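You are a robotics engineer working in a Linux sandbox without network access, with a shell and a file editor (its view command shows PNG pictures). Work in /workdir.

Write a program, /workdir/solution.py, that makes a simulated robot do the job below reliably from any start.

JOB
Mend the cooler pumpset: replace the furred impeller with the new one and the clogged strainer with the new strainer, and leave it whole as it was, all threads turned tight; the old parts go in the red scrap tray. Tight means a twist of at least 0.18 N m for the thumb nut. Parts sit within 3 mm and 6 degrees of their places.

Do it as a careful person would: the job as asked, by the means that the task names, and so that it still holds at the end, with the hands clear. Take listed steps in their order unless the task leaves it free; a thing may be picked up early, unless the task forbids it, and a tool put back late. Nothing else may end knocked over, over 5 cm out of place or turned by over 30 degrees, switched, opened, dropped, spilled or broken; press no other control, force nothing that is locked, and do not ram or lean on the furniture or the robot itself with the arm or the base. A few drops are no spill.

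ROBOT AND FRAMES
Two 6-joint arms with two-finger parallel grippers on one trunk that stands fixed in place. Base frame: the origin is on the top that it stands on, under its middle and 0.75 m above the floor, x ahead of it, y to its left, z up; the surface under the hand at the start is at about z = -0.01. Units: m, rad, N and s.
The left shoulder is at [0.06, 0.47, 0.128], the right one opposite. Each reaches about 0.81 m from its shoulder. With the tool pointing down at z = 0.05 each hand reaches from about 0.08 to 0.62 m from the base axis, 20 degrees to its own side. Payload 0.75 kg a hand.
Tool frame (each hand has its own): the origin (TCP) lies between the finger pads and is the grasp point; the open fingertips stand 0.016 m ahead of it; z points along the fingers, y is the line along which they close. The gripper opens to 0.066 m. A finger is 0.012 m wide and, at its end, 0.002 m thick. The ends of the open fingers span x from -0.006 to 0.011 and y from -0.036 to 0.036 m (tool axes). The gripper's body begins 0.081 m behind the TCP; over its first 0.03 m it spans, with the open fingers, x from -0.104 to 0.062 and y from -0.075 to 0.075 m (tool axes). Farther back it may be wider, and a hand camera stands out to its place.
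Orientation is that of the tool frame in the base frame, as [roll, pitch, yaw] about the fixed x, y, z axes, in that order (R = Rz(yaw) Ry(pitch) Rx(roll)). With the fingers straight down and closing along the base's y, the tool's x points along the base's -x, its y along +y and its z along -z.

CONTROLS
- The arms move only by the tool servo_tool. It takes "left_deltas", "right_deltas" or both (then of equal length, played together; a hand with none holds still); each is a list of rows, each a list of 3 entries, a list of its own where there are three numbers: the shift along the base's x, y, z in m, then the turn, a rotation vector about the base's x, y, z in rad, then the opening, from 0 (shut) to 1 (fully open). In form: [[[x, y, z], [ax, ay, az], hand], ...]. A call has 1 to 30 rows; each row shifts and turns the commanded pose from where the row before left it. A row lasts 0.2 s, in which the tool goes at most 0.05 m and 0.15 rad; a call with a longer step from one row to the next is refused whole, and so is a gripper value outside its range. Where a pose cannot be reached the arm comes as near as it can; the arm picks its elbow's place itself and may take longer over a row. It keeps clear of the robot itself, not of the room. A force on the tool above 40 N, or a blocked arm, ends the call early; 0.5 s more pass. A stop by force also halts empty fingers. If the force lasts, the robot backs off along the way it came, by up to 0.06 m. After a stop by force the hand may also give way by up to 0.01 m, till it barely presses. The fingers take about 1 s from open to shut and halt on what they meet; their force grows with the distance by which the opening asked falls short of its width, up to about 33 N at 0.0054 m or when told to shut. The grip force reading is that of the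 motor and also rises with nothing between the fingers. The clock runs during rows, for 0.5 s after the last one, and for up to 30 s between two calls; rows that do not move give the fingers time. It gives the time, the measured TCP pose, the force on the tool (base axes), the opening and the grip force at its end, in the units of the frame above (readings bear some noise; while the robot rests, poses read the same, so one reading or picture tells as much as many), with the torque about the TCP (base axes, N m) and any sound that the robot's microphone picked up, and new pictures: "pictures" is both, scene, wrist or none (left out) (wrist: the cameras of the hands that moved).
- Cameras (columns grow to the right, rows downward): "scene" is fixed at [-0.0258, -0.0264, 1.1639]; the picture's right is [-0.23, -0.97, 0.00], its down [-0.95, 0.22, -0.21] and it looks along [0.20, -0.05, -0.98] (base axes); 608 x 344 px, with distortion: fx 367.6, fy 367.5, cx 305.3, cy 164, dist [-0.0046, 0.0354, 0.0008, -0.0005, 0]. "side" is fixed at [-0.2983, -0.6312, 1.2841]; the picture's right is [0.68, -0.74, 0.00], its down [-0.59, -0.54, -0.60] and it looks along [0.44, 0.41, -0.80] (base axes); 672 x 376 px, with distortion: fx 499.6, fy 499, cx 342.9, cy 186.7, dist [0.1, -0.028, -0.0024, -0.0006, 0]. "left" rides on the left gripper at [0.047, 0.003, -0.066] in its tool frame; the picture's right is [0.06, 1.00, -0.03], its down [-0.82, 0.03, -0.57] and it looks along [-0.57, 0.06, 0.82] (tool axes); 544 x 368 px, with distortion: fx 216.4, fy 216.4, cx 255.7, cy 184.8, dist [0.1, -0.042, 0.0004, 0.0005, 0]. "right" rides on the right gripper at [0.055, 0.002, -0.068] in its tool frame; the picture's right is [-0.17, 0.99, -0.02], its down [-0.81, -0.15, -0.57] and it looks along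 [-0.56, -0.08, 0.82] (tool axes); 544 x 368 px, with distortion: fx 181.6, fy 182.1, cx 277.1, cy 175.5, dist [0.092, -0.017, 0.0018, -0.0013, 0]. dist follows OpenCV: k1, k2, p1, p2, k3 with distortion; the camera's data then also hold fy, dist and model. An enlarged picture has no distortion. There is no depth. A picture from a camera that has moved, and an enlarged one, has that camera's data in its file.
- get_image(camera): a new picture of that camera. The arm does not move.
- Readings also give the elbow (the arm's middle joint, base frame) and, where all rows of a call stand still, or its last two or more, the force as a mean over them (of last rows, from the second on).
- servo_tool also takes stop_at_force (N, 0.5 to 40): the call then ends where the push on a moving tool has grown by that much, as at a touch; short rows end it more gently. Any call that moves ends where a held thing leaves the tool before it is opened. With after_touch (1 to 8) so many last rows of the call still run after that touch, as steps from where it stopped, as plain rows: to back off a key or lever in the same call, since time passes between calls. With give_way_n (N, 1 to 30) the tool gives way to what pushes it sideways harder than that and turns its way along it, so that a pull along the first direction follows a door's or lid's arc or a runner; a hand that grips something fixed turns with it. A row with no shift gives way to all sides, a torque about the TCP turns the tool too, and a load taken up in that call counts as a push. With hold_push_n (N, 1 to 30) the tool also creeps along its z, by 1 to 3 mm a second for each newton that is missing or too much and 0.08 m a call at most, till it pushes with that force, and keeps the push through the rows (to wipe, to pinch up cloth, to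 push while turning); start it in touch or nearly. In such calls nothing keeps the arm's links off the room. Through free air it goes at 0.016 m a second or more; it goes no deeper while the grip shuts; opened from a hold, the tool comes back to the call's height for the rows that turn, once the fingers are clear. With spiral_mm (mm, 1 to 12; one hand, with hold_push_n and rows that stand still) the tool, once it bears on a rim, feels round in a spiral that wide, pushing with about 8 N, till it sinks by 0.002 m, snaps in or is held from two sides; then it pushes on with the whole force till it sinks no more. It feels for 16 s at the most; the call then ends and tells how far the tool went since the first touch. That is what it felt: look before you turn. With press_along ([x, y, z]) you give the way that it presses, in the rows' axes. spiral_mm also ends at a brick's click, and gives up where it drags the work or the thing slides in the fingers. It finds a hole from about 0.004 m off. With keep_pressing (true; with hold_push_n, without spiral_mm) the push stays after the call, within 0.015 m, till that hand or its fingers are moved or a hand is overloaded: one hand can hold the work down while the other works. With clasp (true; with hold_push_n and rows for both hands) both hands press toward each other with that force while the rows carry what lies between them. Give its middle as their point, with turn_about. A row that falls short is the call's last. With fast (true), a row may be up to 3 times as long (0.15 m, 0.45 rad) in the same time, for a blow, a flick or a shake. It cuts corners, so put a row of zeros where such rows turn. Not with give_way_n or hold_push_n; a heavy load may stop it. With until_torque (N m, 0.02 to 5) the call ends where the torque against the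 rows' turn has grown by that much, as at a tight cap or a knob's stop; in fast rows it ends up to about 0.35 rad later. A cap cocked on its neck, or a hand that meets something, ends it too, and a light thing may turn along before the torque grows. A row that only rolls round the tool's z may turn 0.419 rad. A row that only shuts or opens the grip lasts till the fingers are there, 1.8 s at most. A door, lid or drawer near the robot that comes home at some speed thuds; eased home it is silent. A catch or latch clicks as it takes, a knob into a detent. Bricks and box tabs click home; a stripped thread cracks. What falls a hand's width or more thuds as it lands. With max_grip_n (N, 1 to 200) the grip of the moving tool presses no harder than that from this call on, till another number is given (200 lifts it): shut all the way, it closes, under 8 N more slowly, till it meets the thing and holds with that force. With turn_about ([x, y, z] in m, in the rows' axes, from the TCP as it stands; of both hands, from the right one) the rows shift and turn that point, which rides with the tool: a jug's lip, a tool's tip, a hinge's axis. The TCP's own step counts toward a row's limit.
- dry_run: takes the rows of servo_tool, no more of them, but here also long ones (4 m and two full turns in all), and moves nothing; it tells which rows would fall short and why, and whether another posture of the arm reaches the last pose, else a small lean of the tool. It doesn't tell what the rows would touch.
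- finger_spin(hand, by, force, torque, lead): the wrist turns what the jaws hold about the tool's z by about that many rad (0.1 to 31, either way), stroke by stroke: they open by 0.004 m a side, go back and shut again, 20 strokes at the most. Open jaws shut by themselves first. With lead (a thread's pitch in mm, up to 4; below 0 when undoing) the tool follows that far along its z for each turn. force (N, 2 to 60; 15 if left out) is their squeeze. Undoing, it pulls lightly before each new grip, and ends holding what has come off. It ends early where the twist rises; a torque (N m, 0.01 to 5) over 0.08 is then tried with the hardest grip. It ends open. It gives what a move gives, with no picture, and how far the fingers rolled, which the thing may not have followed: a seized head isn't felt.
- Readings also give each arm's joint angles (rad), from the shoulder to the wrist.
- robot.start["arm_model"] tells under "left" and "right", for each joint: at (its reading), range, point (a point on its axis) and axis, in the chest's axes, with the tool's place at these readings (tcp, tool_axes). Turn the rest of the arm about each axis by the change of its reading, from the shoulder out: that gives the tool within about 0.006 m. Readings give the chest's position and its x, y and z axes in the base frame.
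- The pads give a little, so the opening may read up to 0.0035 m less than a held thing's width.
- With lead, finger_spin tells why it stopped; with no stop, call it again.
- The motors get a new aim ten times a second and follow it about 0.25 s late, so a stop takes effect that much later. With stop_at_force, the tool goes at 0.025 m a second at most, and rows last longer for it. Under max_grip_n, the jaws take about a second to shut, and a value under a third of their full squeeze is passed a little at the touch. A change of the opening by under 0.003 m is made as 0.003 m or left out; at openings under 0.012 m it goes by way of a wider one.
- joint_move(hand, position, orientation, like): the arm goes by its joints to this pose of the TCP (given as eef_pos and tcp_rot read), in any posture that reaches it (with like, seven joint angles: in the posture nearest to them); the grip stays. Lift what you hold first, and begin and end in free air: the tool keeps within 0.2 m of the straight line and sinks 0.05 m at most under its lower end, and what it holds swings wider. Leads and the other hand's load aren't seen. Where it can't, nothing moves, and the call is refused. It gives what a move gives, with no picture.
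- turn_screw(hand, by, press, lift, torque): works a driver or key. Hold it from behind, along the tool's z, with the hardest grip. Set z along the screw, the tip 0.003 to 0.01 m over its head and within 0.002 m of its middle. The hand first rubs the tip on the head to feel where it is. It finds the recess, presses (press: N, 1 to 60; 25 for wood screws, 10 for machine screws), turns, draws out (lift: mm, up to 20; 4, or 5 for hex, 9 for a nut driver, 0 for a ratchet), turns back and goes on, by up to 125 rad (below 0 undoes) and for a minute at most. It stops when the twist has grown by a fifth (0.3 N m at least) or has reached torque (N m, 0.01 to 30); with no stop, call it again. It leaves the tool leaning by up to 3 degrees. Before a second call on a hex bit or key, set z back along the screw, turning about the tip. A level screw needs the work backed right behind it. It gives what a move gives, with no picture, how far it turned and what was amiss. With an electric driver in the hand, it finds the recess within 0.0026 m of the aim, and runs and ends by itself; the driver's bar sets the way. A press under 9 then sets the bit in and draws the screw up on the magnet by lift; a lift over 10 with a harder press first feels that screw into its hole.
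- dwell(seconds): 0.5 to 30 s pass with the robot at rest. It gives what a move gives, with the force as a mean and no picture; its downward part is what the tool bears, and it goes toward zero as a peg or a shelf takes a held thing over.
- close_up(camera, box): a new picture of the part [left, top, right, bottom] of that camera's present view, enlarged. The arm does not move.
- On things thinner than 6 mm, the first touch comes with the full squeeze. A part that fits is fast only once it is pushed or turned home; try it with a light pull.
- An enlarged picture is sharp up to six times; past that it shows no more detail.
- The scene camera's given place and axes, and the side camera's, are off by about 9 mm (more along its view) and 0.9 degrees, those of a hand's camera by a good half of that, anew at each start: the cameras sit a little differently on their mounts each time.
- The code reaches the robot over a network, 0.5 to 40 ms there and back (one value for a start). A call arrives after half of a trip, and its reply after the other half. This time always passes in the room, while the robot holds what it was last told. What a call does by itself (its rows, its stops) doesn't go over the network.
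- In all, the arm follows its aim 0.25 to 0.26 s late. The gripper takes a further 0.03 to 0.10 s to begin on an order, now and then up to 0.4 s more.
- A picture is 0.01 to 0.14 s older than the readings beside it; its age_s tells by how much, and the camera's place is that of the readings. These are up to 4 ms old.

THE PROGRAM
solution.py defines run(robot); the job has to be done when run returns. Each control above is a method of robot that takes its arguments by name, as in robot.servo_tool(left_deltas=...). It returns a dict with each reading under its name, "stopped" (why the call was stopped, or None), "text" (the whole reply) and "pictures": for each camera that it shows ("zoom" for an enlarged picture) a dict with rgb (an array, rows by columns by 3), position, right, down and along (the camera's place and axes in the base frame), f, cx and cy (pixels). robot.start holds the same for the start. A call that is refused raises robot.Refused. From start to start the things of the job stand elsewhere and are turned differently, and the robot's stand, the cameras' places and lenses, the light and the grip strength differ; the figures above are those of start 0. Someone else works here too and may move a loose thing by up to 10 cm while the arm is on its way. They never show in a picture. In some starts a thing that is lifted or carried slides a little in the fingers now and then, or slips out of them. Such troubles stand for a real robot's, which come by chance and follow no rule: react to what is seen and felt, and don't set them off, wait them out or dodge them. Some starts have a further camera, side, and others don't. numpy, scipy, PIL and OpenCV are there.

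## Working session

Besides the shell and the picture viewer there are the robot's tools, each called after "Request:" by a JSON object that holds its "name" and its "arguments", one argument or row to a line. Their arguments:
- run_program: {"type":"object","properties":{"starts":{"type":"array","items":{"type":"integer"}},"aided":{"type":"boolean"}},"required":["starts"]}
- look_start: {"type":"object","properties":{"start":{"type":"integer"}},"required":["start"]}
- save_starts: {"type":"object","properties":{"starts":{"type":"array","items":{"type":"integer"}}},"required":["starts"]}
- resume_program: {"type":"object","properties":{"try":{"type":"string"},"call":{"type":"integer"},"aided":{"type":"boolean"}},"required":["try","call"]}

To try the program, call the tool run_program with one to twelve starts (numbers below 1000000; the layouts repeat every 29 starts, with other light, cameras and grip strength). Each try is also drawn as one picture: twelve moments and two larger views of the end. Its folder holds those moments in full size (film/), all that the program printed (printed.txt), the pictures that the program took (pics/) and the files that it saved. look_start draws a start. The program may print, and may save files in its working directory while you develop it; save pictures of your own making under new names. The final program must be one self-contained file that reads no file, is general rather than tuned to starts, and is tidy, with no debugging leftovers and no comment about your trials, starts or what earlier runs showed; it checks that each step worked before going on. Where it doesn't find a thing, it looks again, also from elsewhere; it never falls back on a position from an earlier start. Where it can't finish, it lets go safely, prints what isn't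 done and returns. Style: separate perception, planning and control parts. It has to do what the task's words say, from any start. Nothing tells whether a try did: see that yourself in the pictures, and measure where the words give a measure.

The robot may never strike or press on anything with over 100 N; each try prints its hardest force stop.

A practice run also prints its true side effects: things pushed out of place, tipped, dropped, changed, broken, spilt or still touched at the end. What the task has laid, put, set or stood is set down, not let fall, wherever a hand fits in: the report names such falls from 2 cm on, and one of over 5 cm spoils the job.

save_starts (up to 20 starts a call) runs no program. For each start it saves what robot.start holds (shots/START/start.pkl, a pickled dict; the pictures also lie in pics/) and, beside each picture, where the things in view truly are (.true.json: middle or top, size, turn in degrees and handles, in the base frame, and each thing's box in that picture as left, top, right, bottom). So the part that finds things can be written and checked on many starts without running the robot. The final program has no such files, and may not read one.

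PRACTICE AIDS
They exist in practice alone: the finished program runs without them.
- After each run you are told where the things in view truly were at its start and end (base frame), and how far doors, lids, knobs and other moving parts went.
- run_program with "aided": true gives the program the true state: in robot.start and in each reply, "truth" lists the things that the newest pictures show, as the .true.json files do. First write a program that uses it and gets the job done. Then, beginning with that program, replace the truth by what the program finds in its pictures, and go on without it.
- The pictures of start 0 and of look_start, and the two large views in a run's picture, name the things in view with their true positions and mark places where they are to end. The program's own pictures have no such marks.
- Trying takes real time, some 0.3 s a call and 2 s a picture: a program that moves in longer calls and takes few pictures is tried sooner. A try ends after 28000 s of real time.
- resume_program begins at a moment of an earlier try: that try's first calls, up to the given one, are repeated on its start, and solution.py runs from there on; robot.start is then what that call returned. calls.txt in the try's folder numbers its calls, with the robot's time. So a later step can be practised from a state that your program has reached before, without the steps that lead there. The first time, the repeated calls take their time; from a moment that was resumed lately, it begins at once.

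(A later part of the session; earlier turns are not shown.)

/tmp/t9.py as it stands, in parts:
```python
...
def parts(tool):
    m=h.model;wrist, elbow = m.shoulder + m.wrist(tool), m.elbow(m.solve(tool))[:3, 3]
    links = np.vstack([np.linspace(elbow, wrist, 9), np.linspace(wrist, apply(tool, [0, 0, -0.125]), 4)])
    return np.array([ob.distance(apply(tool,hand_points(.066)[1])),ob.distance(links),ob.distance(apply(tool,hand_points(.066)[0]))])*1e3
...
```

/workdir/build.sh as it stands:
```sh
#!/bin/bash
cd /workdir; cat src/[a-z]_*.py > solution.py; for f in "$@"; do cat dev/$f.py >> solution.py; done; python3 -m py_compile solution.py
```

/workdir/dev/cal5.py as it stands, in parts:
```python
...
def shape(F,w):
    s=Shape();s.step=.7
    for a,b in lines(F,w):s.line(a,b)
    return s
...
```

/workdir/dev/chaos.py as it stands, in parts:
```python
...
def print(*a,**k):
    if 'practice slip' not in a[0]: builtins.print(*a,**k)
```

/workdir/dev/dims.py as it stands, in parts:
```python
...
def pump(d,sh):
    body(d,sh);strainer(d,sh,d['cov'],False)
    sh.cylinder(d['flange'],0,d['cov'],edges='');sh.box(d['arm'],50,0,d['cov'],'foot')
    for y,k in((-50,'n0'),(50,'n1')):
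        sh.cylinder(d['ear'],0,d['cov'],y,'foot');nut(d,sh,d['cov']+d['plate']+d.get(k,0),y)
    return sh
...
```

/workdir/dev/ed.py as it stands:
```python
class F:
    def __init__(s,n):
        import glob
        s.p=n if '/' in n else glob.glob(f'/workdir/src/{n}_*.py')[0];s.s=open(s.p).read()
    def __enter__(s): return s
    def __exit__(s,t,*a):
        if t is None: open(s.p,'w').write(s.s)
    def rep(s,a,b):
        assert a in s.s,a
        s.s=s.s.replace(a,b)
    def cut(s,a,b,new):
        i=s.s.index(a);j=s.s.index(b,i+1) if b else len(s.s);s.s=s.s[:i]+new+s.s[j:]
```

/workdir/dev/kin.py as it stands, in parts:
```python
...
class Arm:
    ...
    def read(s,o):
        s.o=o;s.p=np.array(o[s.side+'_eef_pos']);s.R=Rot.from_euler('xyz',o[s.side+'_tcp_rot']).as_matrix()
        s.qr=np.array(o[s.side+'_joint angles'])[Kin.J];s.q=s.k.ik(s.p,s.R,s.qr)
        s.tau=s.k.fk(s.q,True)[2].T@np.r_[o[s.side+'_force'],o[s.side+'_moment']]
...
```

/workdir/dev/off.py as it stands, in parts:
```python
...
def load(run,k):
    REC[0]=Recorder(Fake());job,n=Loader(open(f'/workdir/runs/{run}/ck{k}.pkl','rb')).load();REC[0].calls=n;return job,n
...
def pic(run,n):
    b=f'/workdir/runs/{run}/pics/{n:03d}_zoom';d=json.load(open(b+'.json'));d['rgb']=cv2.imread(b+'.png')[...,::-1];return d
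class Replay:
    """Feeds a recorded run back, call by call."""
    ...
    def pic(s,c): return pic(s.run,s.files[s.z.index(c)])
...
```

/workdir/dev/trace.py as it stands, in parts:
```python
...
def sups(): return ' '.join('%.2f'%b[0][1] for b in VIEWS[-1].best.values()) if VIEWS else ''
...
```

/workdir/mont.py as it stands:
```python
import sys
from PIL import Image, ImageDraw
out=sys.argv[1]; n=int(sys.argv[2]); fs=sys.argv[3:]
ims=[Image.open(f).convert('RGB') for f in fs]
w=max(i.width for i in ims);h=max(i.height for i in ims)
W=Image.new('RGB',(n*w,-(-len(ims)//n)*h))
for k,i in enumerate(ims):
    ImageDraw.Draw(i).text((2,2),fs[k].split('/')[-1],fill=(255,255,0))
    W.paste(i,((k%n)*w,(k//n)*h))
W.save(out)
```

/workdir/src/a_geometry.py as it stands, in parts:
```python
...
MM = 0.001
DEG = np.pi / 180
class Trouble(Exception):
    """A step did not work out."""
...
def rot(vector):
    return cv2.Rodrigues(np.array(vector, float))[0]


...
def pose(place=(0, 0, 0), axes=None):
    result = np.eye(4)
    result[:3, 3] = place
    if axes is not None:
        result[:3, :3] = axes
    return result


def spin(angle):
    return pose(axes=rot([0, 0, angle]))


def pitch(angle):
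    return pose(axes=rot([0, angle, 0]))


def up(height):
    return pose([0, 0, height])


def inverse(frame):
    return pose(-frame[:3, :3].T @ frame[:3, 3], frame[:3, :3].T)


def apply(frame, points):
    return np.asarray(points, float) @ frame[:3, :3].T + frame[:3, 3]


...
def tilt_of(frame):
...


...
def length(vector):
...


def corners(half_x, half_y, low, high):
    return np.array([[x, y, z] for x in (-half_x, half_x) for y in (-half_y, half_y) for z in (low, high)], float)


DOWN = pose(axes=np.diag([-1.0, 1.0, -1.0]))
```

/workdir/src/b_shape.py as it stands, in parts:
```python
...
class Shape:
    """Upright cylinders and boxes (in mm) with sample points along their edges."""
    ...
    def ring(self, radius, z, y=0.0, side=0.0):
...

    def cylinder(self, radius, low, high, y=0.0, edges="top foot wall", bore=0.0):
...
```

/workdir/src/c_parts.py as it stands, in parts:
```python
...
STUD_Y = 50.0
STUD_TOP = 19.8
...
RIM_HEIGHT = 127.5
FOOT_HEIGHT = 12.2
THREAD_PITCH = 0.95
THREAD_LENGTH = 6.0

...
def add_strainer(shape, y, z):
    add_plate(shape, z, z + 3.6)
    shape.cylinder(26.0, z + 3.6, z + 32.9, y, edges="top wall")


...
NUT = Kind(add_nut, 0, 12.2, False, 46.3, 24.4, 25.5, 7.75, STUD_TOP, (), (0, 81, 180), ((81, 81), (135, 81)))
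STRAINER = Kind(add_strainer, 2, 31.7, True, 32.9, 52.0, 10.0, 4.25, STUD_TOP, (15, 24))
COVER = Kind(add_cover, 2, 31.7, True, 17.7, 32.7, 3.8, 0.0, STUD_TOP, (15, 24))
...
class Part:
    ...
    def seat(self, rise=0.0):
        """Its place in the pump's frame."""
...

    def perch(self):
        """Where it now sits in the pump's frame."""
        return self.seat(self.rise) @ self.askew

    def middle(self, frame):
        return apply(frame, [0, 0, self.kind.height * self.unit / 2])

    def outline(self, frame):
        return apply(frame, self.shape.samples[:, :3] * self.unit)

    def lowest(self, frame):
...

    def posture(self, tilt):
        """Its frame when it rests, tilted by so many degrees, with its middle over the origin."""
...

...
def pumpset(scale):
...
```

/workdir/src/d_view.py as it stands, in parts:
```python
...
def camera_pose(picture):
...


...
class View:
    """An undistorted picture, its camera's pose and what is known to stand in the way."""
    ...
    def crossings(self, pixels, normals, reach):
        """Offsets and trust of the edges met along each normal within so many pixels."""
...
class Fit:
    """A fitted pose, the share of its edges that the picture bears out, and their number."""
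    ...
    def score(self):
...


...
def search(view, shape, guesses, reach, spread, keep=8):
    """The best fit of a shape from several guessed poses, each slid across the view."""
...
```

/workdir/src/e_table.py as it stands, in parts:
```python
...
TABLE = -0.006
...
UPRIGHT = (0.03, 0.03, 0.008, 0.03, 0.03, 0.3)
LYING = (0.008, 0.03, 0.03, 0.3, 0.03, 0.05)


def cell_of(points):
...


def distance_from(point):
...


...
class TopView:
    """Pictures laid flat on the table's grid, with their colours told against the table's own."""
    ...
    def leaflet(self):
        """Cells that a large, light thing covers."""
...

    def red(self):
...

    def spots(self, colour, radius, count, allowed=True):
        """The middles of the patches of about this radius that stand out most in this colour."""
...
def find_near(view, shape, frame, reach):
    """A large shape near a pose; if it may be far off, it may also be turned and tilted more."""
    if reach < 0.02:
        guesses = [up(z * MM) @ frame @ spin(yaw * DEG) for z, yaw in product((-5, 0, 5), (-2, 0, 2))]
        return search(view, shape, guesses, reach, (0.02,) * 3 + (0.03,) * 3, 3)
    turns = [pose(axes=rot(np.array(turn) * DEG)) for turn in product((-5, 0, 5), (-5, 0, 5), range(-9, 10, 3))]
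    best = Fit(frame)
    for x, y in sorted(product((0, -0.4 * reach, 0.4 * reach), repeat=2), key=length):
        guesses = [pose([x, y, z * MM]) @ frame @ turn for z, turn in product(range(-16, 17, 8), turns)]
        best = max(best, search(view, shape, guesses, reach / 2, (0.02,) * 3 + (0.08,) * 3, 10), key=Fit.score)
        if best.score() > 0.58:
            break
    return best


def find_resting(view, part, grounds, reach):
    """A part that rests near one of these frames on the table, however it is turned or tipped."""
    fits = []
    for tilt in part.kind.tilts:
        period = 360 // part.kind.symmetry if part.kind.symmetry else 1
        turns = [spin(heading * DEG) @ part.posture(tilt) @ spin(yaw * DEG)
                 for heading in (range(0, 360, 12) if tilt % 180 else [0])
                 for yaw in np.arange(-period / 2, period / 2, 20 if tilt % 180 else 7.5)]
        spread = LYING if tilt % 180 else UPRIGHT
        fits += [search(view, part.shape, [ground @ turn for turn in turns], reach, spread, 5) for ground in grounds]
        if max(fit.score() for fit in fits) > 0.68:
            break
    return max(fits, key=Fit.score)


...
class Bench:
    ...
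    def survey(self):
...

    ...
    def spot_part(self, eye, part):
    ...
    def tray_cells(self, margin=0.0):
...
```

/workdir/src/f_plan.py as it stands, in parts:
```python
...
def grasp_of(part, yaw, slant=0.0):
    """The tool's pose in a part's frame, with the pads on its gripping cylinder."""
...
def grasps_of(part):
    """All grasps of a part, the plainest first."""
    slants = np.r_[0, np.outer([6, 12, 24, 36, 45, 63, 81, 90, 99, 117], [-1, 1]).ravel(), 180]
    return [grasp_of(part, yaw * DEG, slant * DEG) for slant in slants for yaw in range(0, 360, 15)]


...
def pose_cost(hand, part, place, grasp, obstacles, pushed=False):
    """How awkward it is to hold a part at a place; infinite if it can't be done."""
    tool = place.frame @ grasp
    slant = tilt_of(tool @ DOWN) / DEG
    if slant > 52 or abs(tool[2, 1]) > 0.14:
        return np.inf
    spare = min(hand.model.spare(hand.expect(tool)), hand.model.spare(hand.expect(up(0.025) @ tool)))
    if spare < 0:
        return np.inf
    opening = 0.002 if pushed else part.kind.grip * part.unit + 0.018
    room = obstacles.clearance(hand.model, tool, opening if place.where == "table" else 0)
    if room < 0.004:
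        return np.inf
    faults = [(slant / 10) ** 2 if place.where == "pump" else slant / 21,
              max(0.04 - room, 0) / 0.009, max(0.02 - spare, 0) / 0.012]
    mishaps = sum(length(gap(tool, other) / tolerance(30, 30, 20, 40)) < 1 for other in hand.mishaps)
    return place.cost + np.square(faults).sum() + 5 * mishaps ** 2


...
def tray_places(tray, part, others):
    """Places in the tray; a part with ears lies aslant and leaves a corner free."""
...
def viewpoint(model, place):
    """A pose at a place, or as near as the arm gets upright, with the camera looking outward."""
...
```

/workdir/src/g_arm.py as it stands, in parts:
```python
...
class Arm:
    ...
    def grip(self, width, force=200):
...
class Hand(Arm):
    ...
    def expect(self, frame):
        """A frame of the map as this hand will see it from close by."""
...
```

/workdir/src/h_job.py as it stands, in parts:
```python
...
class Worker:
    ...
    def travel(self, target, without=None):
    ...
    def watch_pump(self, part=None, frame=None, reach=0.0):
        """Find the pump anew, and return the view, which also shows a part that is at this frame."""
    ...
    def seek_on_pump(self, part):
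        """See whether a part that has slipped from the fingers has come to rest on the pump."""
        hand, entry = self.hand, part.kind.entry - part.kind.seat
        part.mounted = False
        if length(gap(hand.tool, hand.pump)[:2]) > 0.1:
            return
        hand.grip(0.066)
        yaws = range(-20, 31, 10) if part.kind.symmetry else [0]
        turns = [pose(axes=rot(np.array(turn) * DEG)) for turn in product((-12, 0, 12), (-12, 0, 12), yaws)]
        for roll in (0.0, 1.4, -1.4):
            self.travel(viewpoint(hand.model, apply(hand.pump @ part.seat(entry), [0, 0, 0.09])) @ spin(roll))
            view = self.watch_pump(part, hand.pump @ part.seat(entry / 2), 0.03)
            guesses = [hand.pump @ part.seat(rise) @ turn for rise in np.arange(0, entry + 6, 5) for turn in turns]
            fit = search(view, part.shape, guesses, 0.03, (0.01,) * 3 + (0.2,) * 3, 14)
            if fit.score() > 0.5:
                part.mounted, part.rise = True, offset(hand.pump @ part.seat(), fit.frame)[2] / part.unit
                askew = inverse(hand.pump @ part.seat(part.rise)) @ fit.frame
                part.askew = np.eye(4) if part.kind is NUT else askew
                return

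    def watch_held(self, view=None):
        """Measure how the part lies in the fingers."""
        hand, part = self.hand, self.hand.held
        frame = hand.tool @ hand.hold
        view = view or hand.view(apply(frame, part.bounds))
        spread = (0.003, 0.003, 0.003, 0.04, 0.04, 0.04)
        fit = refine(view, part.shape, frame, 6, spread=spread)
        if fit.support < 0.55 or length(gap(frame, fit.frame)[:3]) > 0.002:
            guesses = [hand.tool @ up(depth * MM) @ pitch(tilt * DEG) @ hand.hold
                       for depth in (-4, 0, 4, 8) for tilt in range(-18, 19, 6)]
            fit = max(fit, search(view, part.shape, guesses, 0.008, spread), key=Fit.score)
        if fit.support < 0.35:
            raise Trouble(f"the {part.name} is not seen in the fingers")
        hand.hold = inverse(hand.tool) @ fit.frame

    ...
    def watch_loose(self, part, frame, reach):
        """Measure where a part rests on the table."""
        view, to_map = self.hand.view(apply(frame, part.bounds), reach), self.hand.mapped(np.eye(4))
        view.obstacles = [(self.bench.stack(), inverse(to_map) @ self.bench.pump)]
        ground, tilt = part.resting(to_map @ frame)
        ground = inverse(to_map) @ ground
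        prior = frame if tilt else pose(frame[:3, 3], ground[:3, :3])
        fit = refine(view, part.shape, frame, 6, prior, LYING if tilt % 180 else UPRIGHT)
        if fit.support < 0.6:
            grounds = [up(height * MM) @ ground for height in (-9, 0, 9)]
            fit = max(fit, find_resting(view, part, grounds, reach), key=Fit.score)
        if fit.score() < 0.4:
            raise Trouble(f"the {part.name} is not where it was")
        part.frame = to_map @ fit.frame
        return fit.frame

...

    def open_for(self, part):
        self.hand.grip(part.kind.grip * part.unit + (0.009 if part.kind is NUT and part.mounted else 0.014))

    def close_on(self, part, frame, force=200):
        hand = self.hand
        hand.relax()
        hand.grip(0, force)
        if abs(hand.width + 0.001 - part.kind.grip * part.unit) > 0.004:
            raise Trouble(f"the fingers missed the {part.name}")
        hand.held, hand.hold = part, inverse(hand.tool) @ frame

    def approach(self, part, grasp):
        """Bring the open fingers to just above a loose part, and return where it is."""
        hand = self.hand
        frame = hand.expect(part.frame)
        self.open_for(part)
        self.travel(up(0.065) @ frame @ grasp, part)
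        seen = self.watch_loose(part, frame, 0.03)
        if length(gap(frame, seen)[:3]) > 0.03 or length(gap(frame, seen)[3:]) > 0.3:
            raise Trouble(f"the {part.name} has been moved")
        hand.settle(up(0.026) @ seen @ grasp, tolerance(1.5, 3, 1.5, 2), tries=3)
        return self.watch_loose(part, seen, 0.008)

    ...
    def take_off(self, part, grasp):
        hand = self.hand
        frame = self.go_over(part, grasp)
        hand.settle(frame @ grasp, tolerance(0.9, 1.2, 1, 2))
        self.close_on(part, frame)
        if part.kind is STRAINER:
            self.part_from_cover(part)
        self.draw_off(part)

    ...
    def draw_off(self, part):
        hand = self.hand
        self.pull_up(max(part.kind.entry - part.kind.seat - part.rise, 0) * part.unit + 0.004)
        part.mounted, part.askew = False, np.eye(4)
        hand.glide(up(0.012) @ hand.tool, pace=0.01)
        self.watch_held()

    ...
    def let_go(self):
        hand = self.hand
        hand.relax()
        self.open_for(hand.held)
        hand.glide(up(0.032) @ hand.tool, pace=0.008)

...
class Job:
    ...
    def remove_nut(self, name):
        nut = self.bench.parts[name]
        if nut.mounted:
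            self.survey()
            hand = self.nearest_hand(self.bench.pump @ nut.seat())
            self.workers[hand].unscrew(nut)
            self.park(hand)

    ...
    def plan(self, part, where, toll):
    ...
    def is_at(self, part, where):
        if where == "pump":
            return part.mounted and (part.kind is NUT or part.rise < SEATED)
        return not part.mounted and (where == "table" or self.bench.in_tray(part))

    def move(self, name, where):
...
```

View /tmp/m.png

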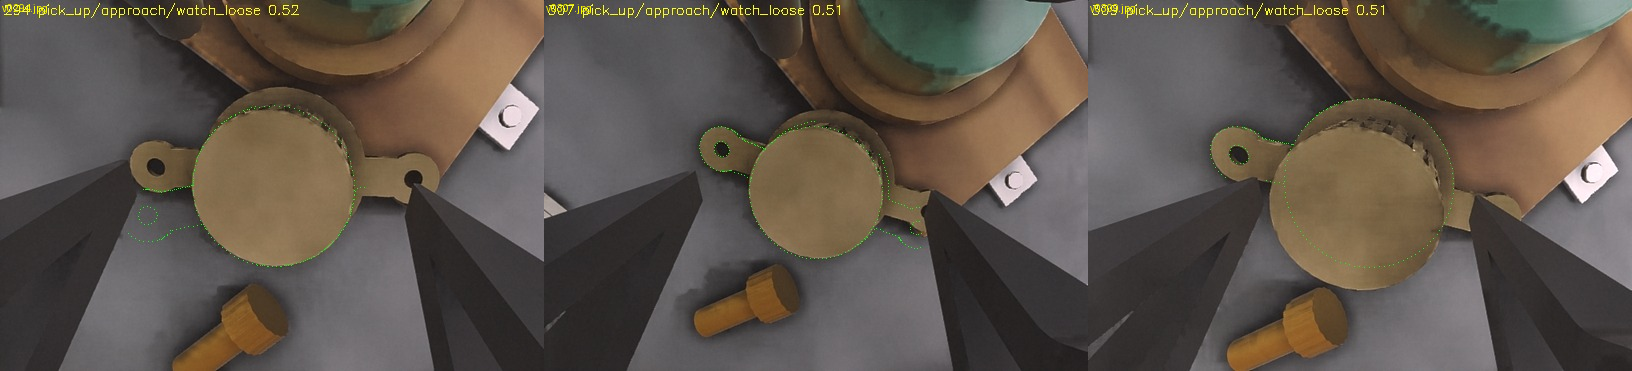

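```bash
cd /workdir && cat > /tmp/e.py <<'E'
from ed import F
with F('a') as f:
    f.rep("def corners(",'''def leans(tilts, yaws):
    """Turns for all pairs of these tilts about x and y, with each of these yaws, in degrees."""
    return [pose(axes=rot([x * DEG, y * DEG, 0])) @ spin(yaw * DEG) for x, y, yaw in product(tilts, tilts, yaws)]


def corners(''')
with F('c') as f:
    f.rep('''    shape.cylinder(26.0, z + 3.6''','''    shape.ring(STRAINER_BORE, z, y)
    shape.cylinder(26.0, z + 3.6''')
    f.rep("FOOT_HEIGHT = 12.2\n","FOOT_HEIGHT = 12.2\nSTRAINER_BORE = 23.0\n")
    f.rep("4.25, STUD_TOP, (15, 24))","4.25, STUD_TOP, (15, 24), (0, 180))")
    f.rep('''    def outline(self, frame):''','''    def girth(self, grasp):
        """Its width between the fingers; an upturned strainer is taken by its wall."""
        upturned = self.kind is STRAINER and grasp[2, 2] > 0
        return self.unit * (STRAINER.radius - STRAINER_BORE if upturned else self.kind.grip)

    def outline(self, frame):''')
    f.rep('''    def middle(self, frame):''','''    def is_askew(self):
        return tilt_of(self.askew) > 6 * DEG

    def middle(self, frame):''')
with F('e') as f:
    f.rep("LYING = (0.008, 0.03, 0.03, 0.3, 0.03, 0.05)\n","LYING = (0.008, 0.03, 0.03, 0.3, 0.03, 0.05)\nLEANING = (0.01, 0.01, 0.01, 0.2, 0.2, 0.2)\n")
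    f.rep("turns = [pose(axes=rot(np.array(turn) * DEG)) for turn in product((-5, 0, 5), (-5, 0, 5), range(-9, 10, 3))]","turns = leans((-5, 0, 5), range(-9, 10, 3))")
    f.rep("if max(fit.score() for fit in fits) > 0.68:","if max(fit.score() for fit in fits) > 0.72:")
with F('f') as f:
    f.rep('''    return [grasp_of(part, yaw * DEG, slant * DEG) for slant in slants for yaw in range(0, 360, 15)]
''','''    grasps = [grasp_of(part, yaw * DEG, slant * DEG) for slant in slants for yaw in range(0, 360, 15)
              if abs(slant) < 50 or not part.kind.ears]
    if part.kind is STRAINER:
        wall = pose([0, (STRAINER.radius + STRAINER_BORE) * part.unit / 2, 0])
        grasps += [spin(yaw * DEG) @ wall @ pitch(slant * DEG) @ spin(turn) @ pose([-0.0025, 0, -0.004])
                   for slant in slants[:9] for yaw in (60, 90, 120, 240, 270, 300) for turn in (0, np.pi)]
    return grasps
''')
    f.rep("part.kind.grip * part.unit + 0.018","part.girth(grasp) + 0.018")
with F('h') as f:
    f.rep('''    def open_for(self, part):
        self.hand.grip(part.kind.grip * part.unit + (''','''    def open_for(self, part, grasp=DOWN):
        self.hand.grip(part.girth(grasp) + (''')
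    f.rep("abs(hand.width + 0.001 - part.kind.grip * part.unit)","abs(hand.width + 0.001 - part.girth(inverse(frame) @ hand.tool))")
    f.rep('''        frame = hand.expect(part.frame)
        self.open_for(part)''','''        frame = hand.expect(part.frame)
        self.open_for(part, grasp)''')
    f.rep("self.open_for(hand.held)","self.open_for(hand.held, inverse(hand.hold))")
    f.cut("        yaws = range(-20, 31, 10)","    def watch_held",'''        turns, best = leans(range(-36, 37, 12), range(-20, 31, 10) if part.kind.symmetry else [0]), Fit(None)
        for roll in (0.0, 1.4, -1.4):
            self.travel(viewpoint(hand.model, apply(hand.pump @ part.seat(entry), [0, 0, 0.09])) @ spin(roll))
            view = self.watch_pump(part, hand.pump @ part.seat(entry / 2), 0.03)
            guesses = [hand.pump @ part.seat(rise) @ turn for rise in np.arange(0, entry + 6, 6) for turn in turns]
            fit = search(view, part.shape, guesses, 0.02, LEANING, 14)
            fit.frame = inverse(hand.pump @ part.seat()) @ fit.frame
            best = max(best, fit, key=Fit.score) if fit.frame[2, 3] > -0.0025 else best
            if best.score() > 0.64:
                break
        if best.score() > 0.55:
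            part.mounted, part.rise = True, best.frame[2, 3] / part.unit
            part.askew = up(-best.frame[2, 3]) @ best.frame

''')
    f.rep('''        part.mounted = False
        if length(gap''','''        part.mounted, part.askew = False, np.eye(4)
        if length(gap''')
    f.rep('''        if fit.score() < 0.4:
            raise Trouble(f"the {part.name} is not where''','''        if 0.4 < fit.support < 0.6:
            guesses = [frame @ turn for turn in leans((-8, 0, 8), (-6, 0, 6))]
            fit = max(fit, search(view, part.shape, guesses, reach, LEANING), key=Fit.score)
        if fit.score() < 0.4:
            raise Trouble(f"the {part.name} is not where''')
    f.rep('''        if nut.mounted:
            self.survey()''','''        if nut.is_askew():
            self.move(name, "table")
        elif nut.mounted:
            self.survey()''')
    f.rep("return part.mounted and (part.kind is NUT","return part.mounted and not part.is_askew() and (part.kind is NUT")
    f.rep("        if part.kind is STRAINER:\n            self.part_from_cover","        if part.kind is STRAINER and not part.is_askew():\n            self.part_from_cover")
with F('c') as f:
    f.rep("return self.seat(self.rise) @ self.askew","return self.seat(self.rise) @ self.askew if self.is_askew() else self.seat(self.rise)")
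    f.rep("return tilt_of(self.askew) > 6 * DEG","return length(apply(self.askew, [0, STUD_Y * MM * self.kind.ears, 0.03]) - [0, STUD_Y * MM * self.kind.ears, 0.03]) > 0.003")
    f.cut("    def is_askew","    def middle",'''    def is_askew(self):
        point = np.array([0, STUD_Y * MM * self.kind.ears, 0.04])
        return length(apply(self.askew, point) - point) > 0.003

''')
E
PYTHONPATH=dev python3 /tmp/e.py; cat > /tmp/e.py <<'E'
from ed import F
with F('h') as f:
    f.rep('''            return tray_places(bench.tray, part, others)
''','''            places = tray_places(bench.tray, part, others)
            return [place._replace(frame=place.frame @ part.posture(tilt), cost=place.cost + tilt / 30)
                    for tilt in part.kind.tilts for place in places]
''')
E
PYTHONPATH=dev python3 /tmp/e.py; ./build.sh debug trace;awk 'length>120{print FILENAME": "FNR}' src/*.py
cat > /tmp/t12.py <<'E'
exec(open('/workdir/dev/off.py').read())
run='035_start4'
job,n=load(run,3);R=Replay(run,None,252);REC[0].robot=R;b=job.bench;old=b.parts['clogged strainer'];p=b.parts['clogged strainer']=pumpset(b.scale)['clogged strainer'];p.mounted=False
b.survey();print(b.spot_part(b.scene,p),sups(),R.n,p.frame[:3,3],tilt_of(p.frame)/DEG);t=time.time();c=job.plan(p,'tray',10);print(c.hand.side,c.cost,c.target.where,tilt_of(c.target.frame)/DEG,time.time()-t)
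E
python3 -W ignore /tmp/t12.py
```

```text
Traceback (most recent call last):
  File "/tmp/t12.py", line 4, in <module>
    b.survey();print(b.spot_part(b.scene,p),sups(),R.n,p.frame[:3,3],tilt_of(p.frame)/DEG);t=time.time();c=job.plan(p,'tray',10);print(c.hand.side,c.cost,c.target.where,tilt_of(c.target.frame)/DEG,time.time()-t)
                                                       ~~~~~~~^^^^^^
TypeError: 'NoneType' object is not subscriptable
```

```bash
cd /workdir && cat > /tmp/t12.py <<'E'
exec(open('/workdir/dev/off.py').read())
run='035_start4'
job,n=load(run,3);R=Replay(run,None,252);REC[0].robot=R;b=job.bench;old=b.parts['clogged strainer'];p=b.parts['clogged strainer']=pumpset(b.scale)['clogged strainer'];p.mounted=False
b.survey();top=TopView(b.views,0.017);print(R.n,[x[:2] for x in top.spots(p.colour,p.kind.radius*p.unit,12,~b.leaflet&(distance_from(b.pump[:3,3])>.05)&~(top.red()&b.tray_cells(.015)))],b.leaflet[cell_of([.12,.1])])
v=View(R.pic(460),b.scene.correction@camera_pose(b.scene.picture));f=find_resting(v,p,[pose([.12,.1,TABLE])],.025);print(f.support,tilt_of(f.frame)/DEG,p.lowest(f.frame))
for r in (21,22,22.5,23,23.5,24):
    s=Shape(b.scale);s.ring(r,0);_,px,nn,_=v.outline(s,f.frame);o,t=v.crossings(px,nn,3);print(r,(t*np.exp(-.5*o**2)).max(1).mean().round(2),end='; ')
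p.frame=up(TABLE-p.lowest(f.frame))@f.frame;t=time.time();c=job.plan(p,'tray',10);print(c.hand.side,c.cost,c.target.where,tilt_of(c.target.frame)/DEG,time.time()-t)
im=np.dstack([b.leaflet*255,b.clutter*128,b.seen*60]).astype(np.uint8);cv2.imwrite('/tmp/h.png',im[::-1,::-1]);cv2.imwrite('/tmp/o.png',b.views[1].rgb[...,::-1])
E
python3 -W ignore /tmp/t12.py; python3 mont.py /tmp/m.png 2 /tmp/h.png /tmp/o.png
```

```text
252 [array([0.07, 0.33]), array([0.64, 0.2 ]), array([0.04, 0.26]), array([0.07, 0.13]), array([0.7 , 0.29]), array([0.09, 0.2 ]), array([0.42, 0.47]), array([ 0.05, -0.15]), array([-0.01,  0.52]), array([0.7 , 0.49]), array([ 0.53, -0.25]), array([0.44, 0.22])] False
0.8893754469841392 179.4611153123048 -0.015919170556149772
21 0.07; 22 0.29; 22.5 0.78; 23 0.91; 23.5 0.44; 24 0.06; right 6.002910289348994 tray 180.0 0.5327112674713135
```

View /tmp/m.png

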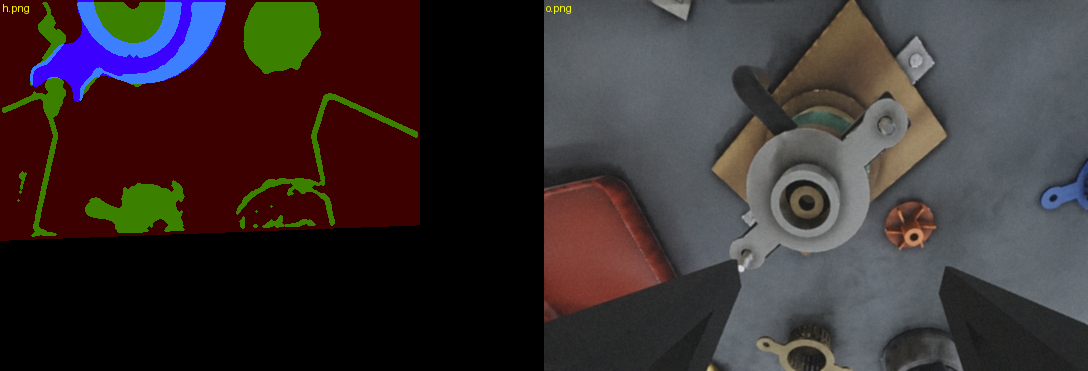

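```bash
cd /workdir && wc -l src/*.py && cat build.sh && ls runs | tail -20
```

```text
  105 src/a_geometry.py
   86 src/b_shape.py
  197 src/c_parts.py
  197 src/d_view.py
  297 src/e_table.py
  315 src/f_plan.py
  263 src/g_arm.py
  620 src/h_job.py
 2080 total
#!/bin/bash
cd /workdir; cat src/[a-z]_*.py > solution.py; for f in "$@"; do cat dev/$f.py >> solution.py; done; python3 -m py_compile solution.py
033_start60
033_start63
033_start68
033_start69
033_start70
033_start71
033_start72
033_start95
034_start0
034_start1
034_start3
034_start4
034_start6
034_start7
035_start0
035_start1
035_start3
035_start4
035_start6
035_start7
```

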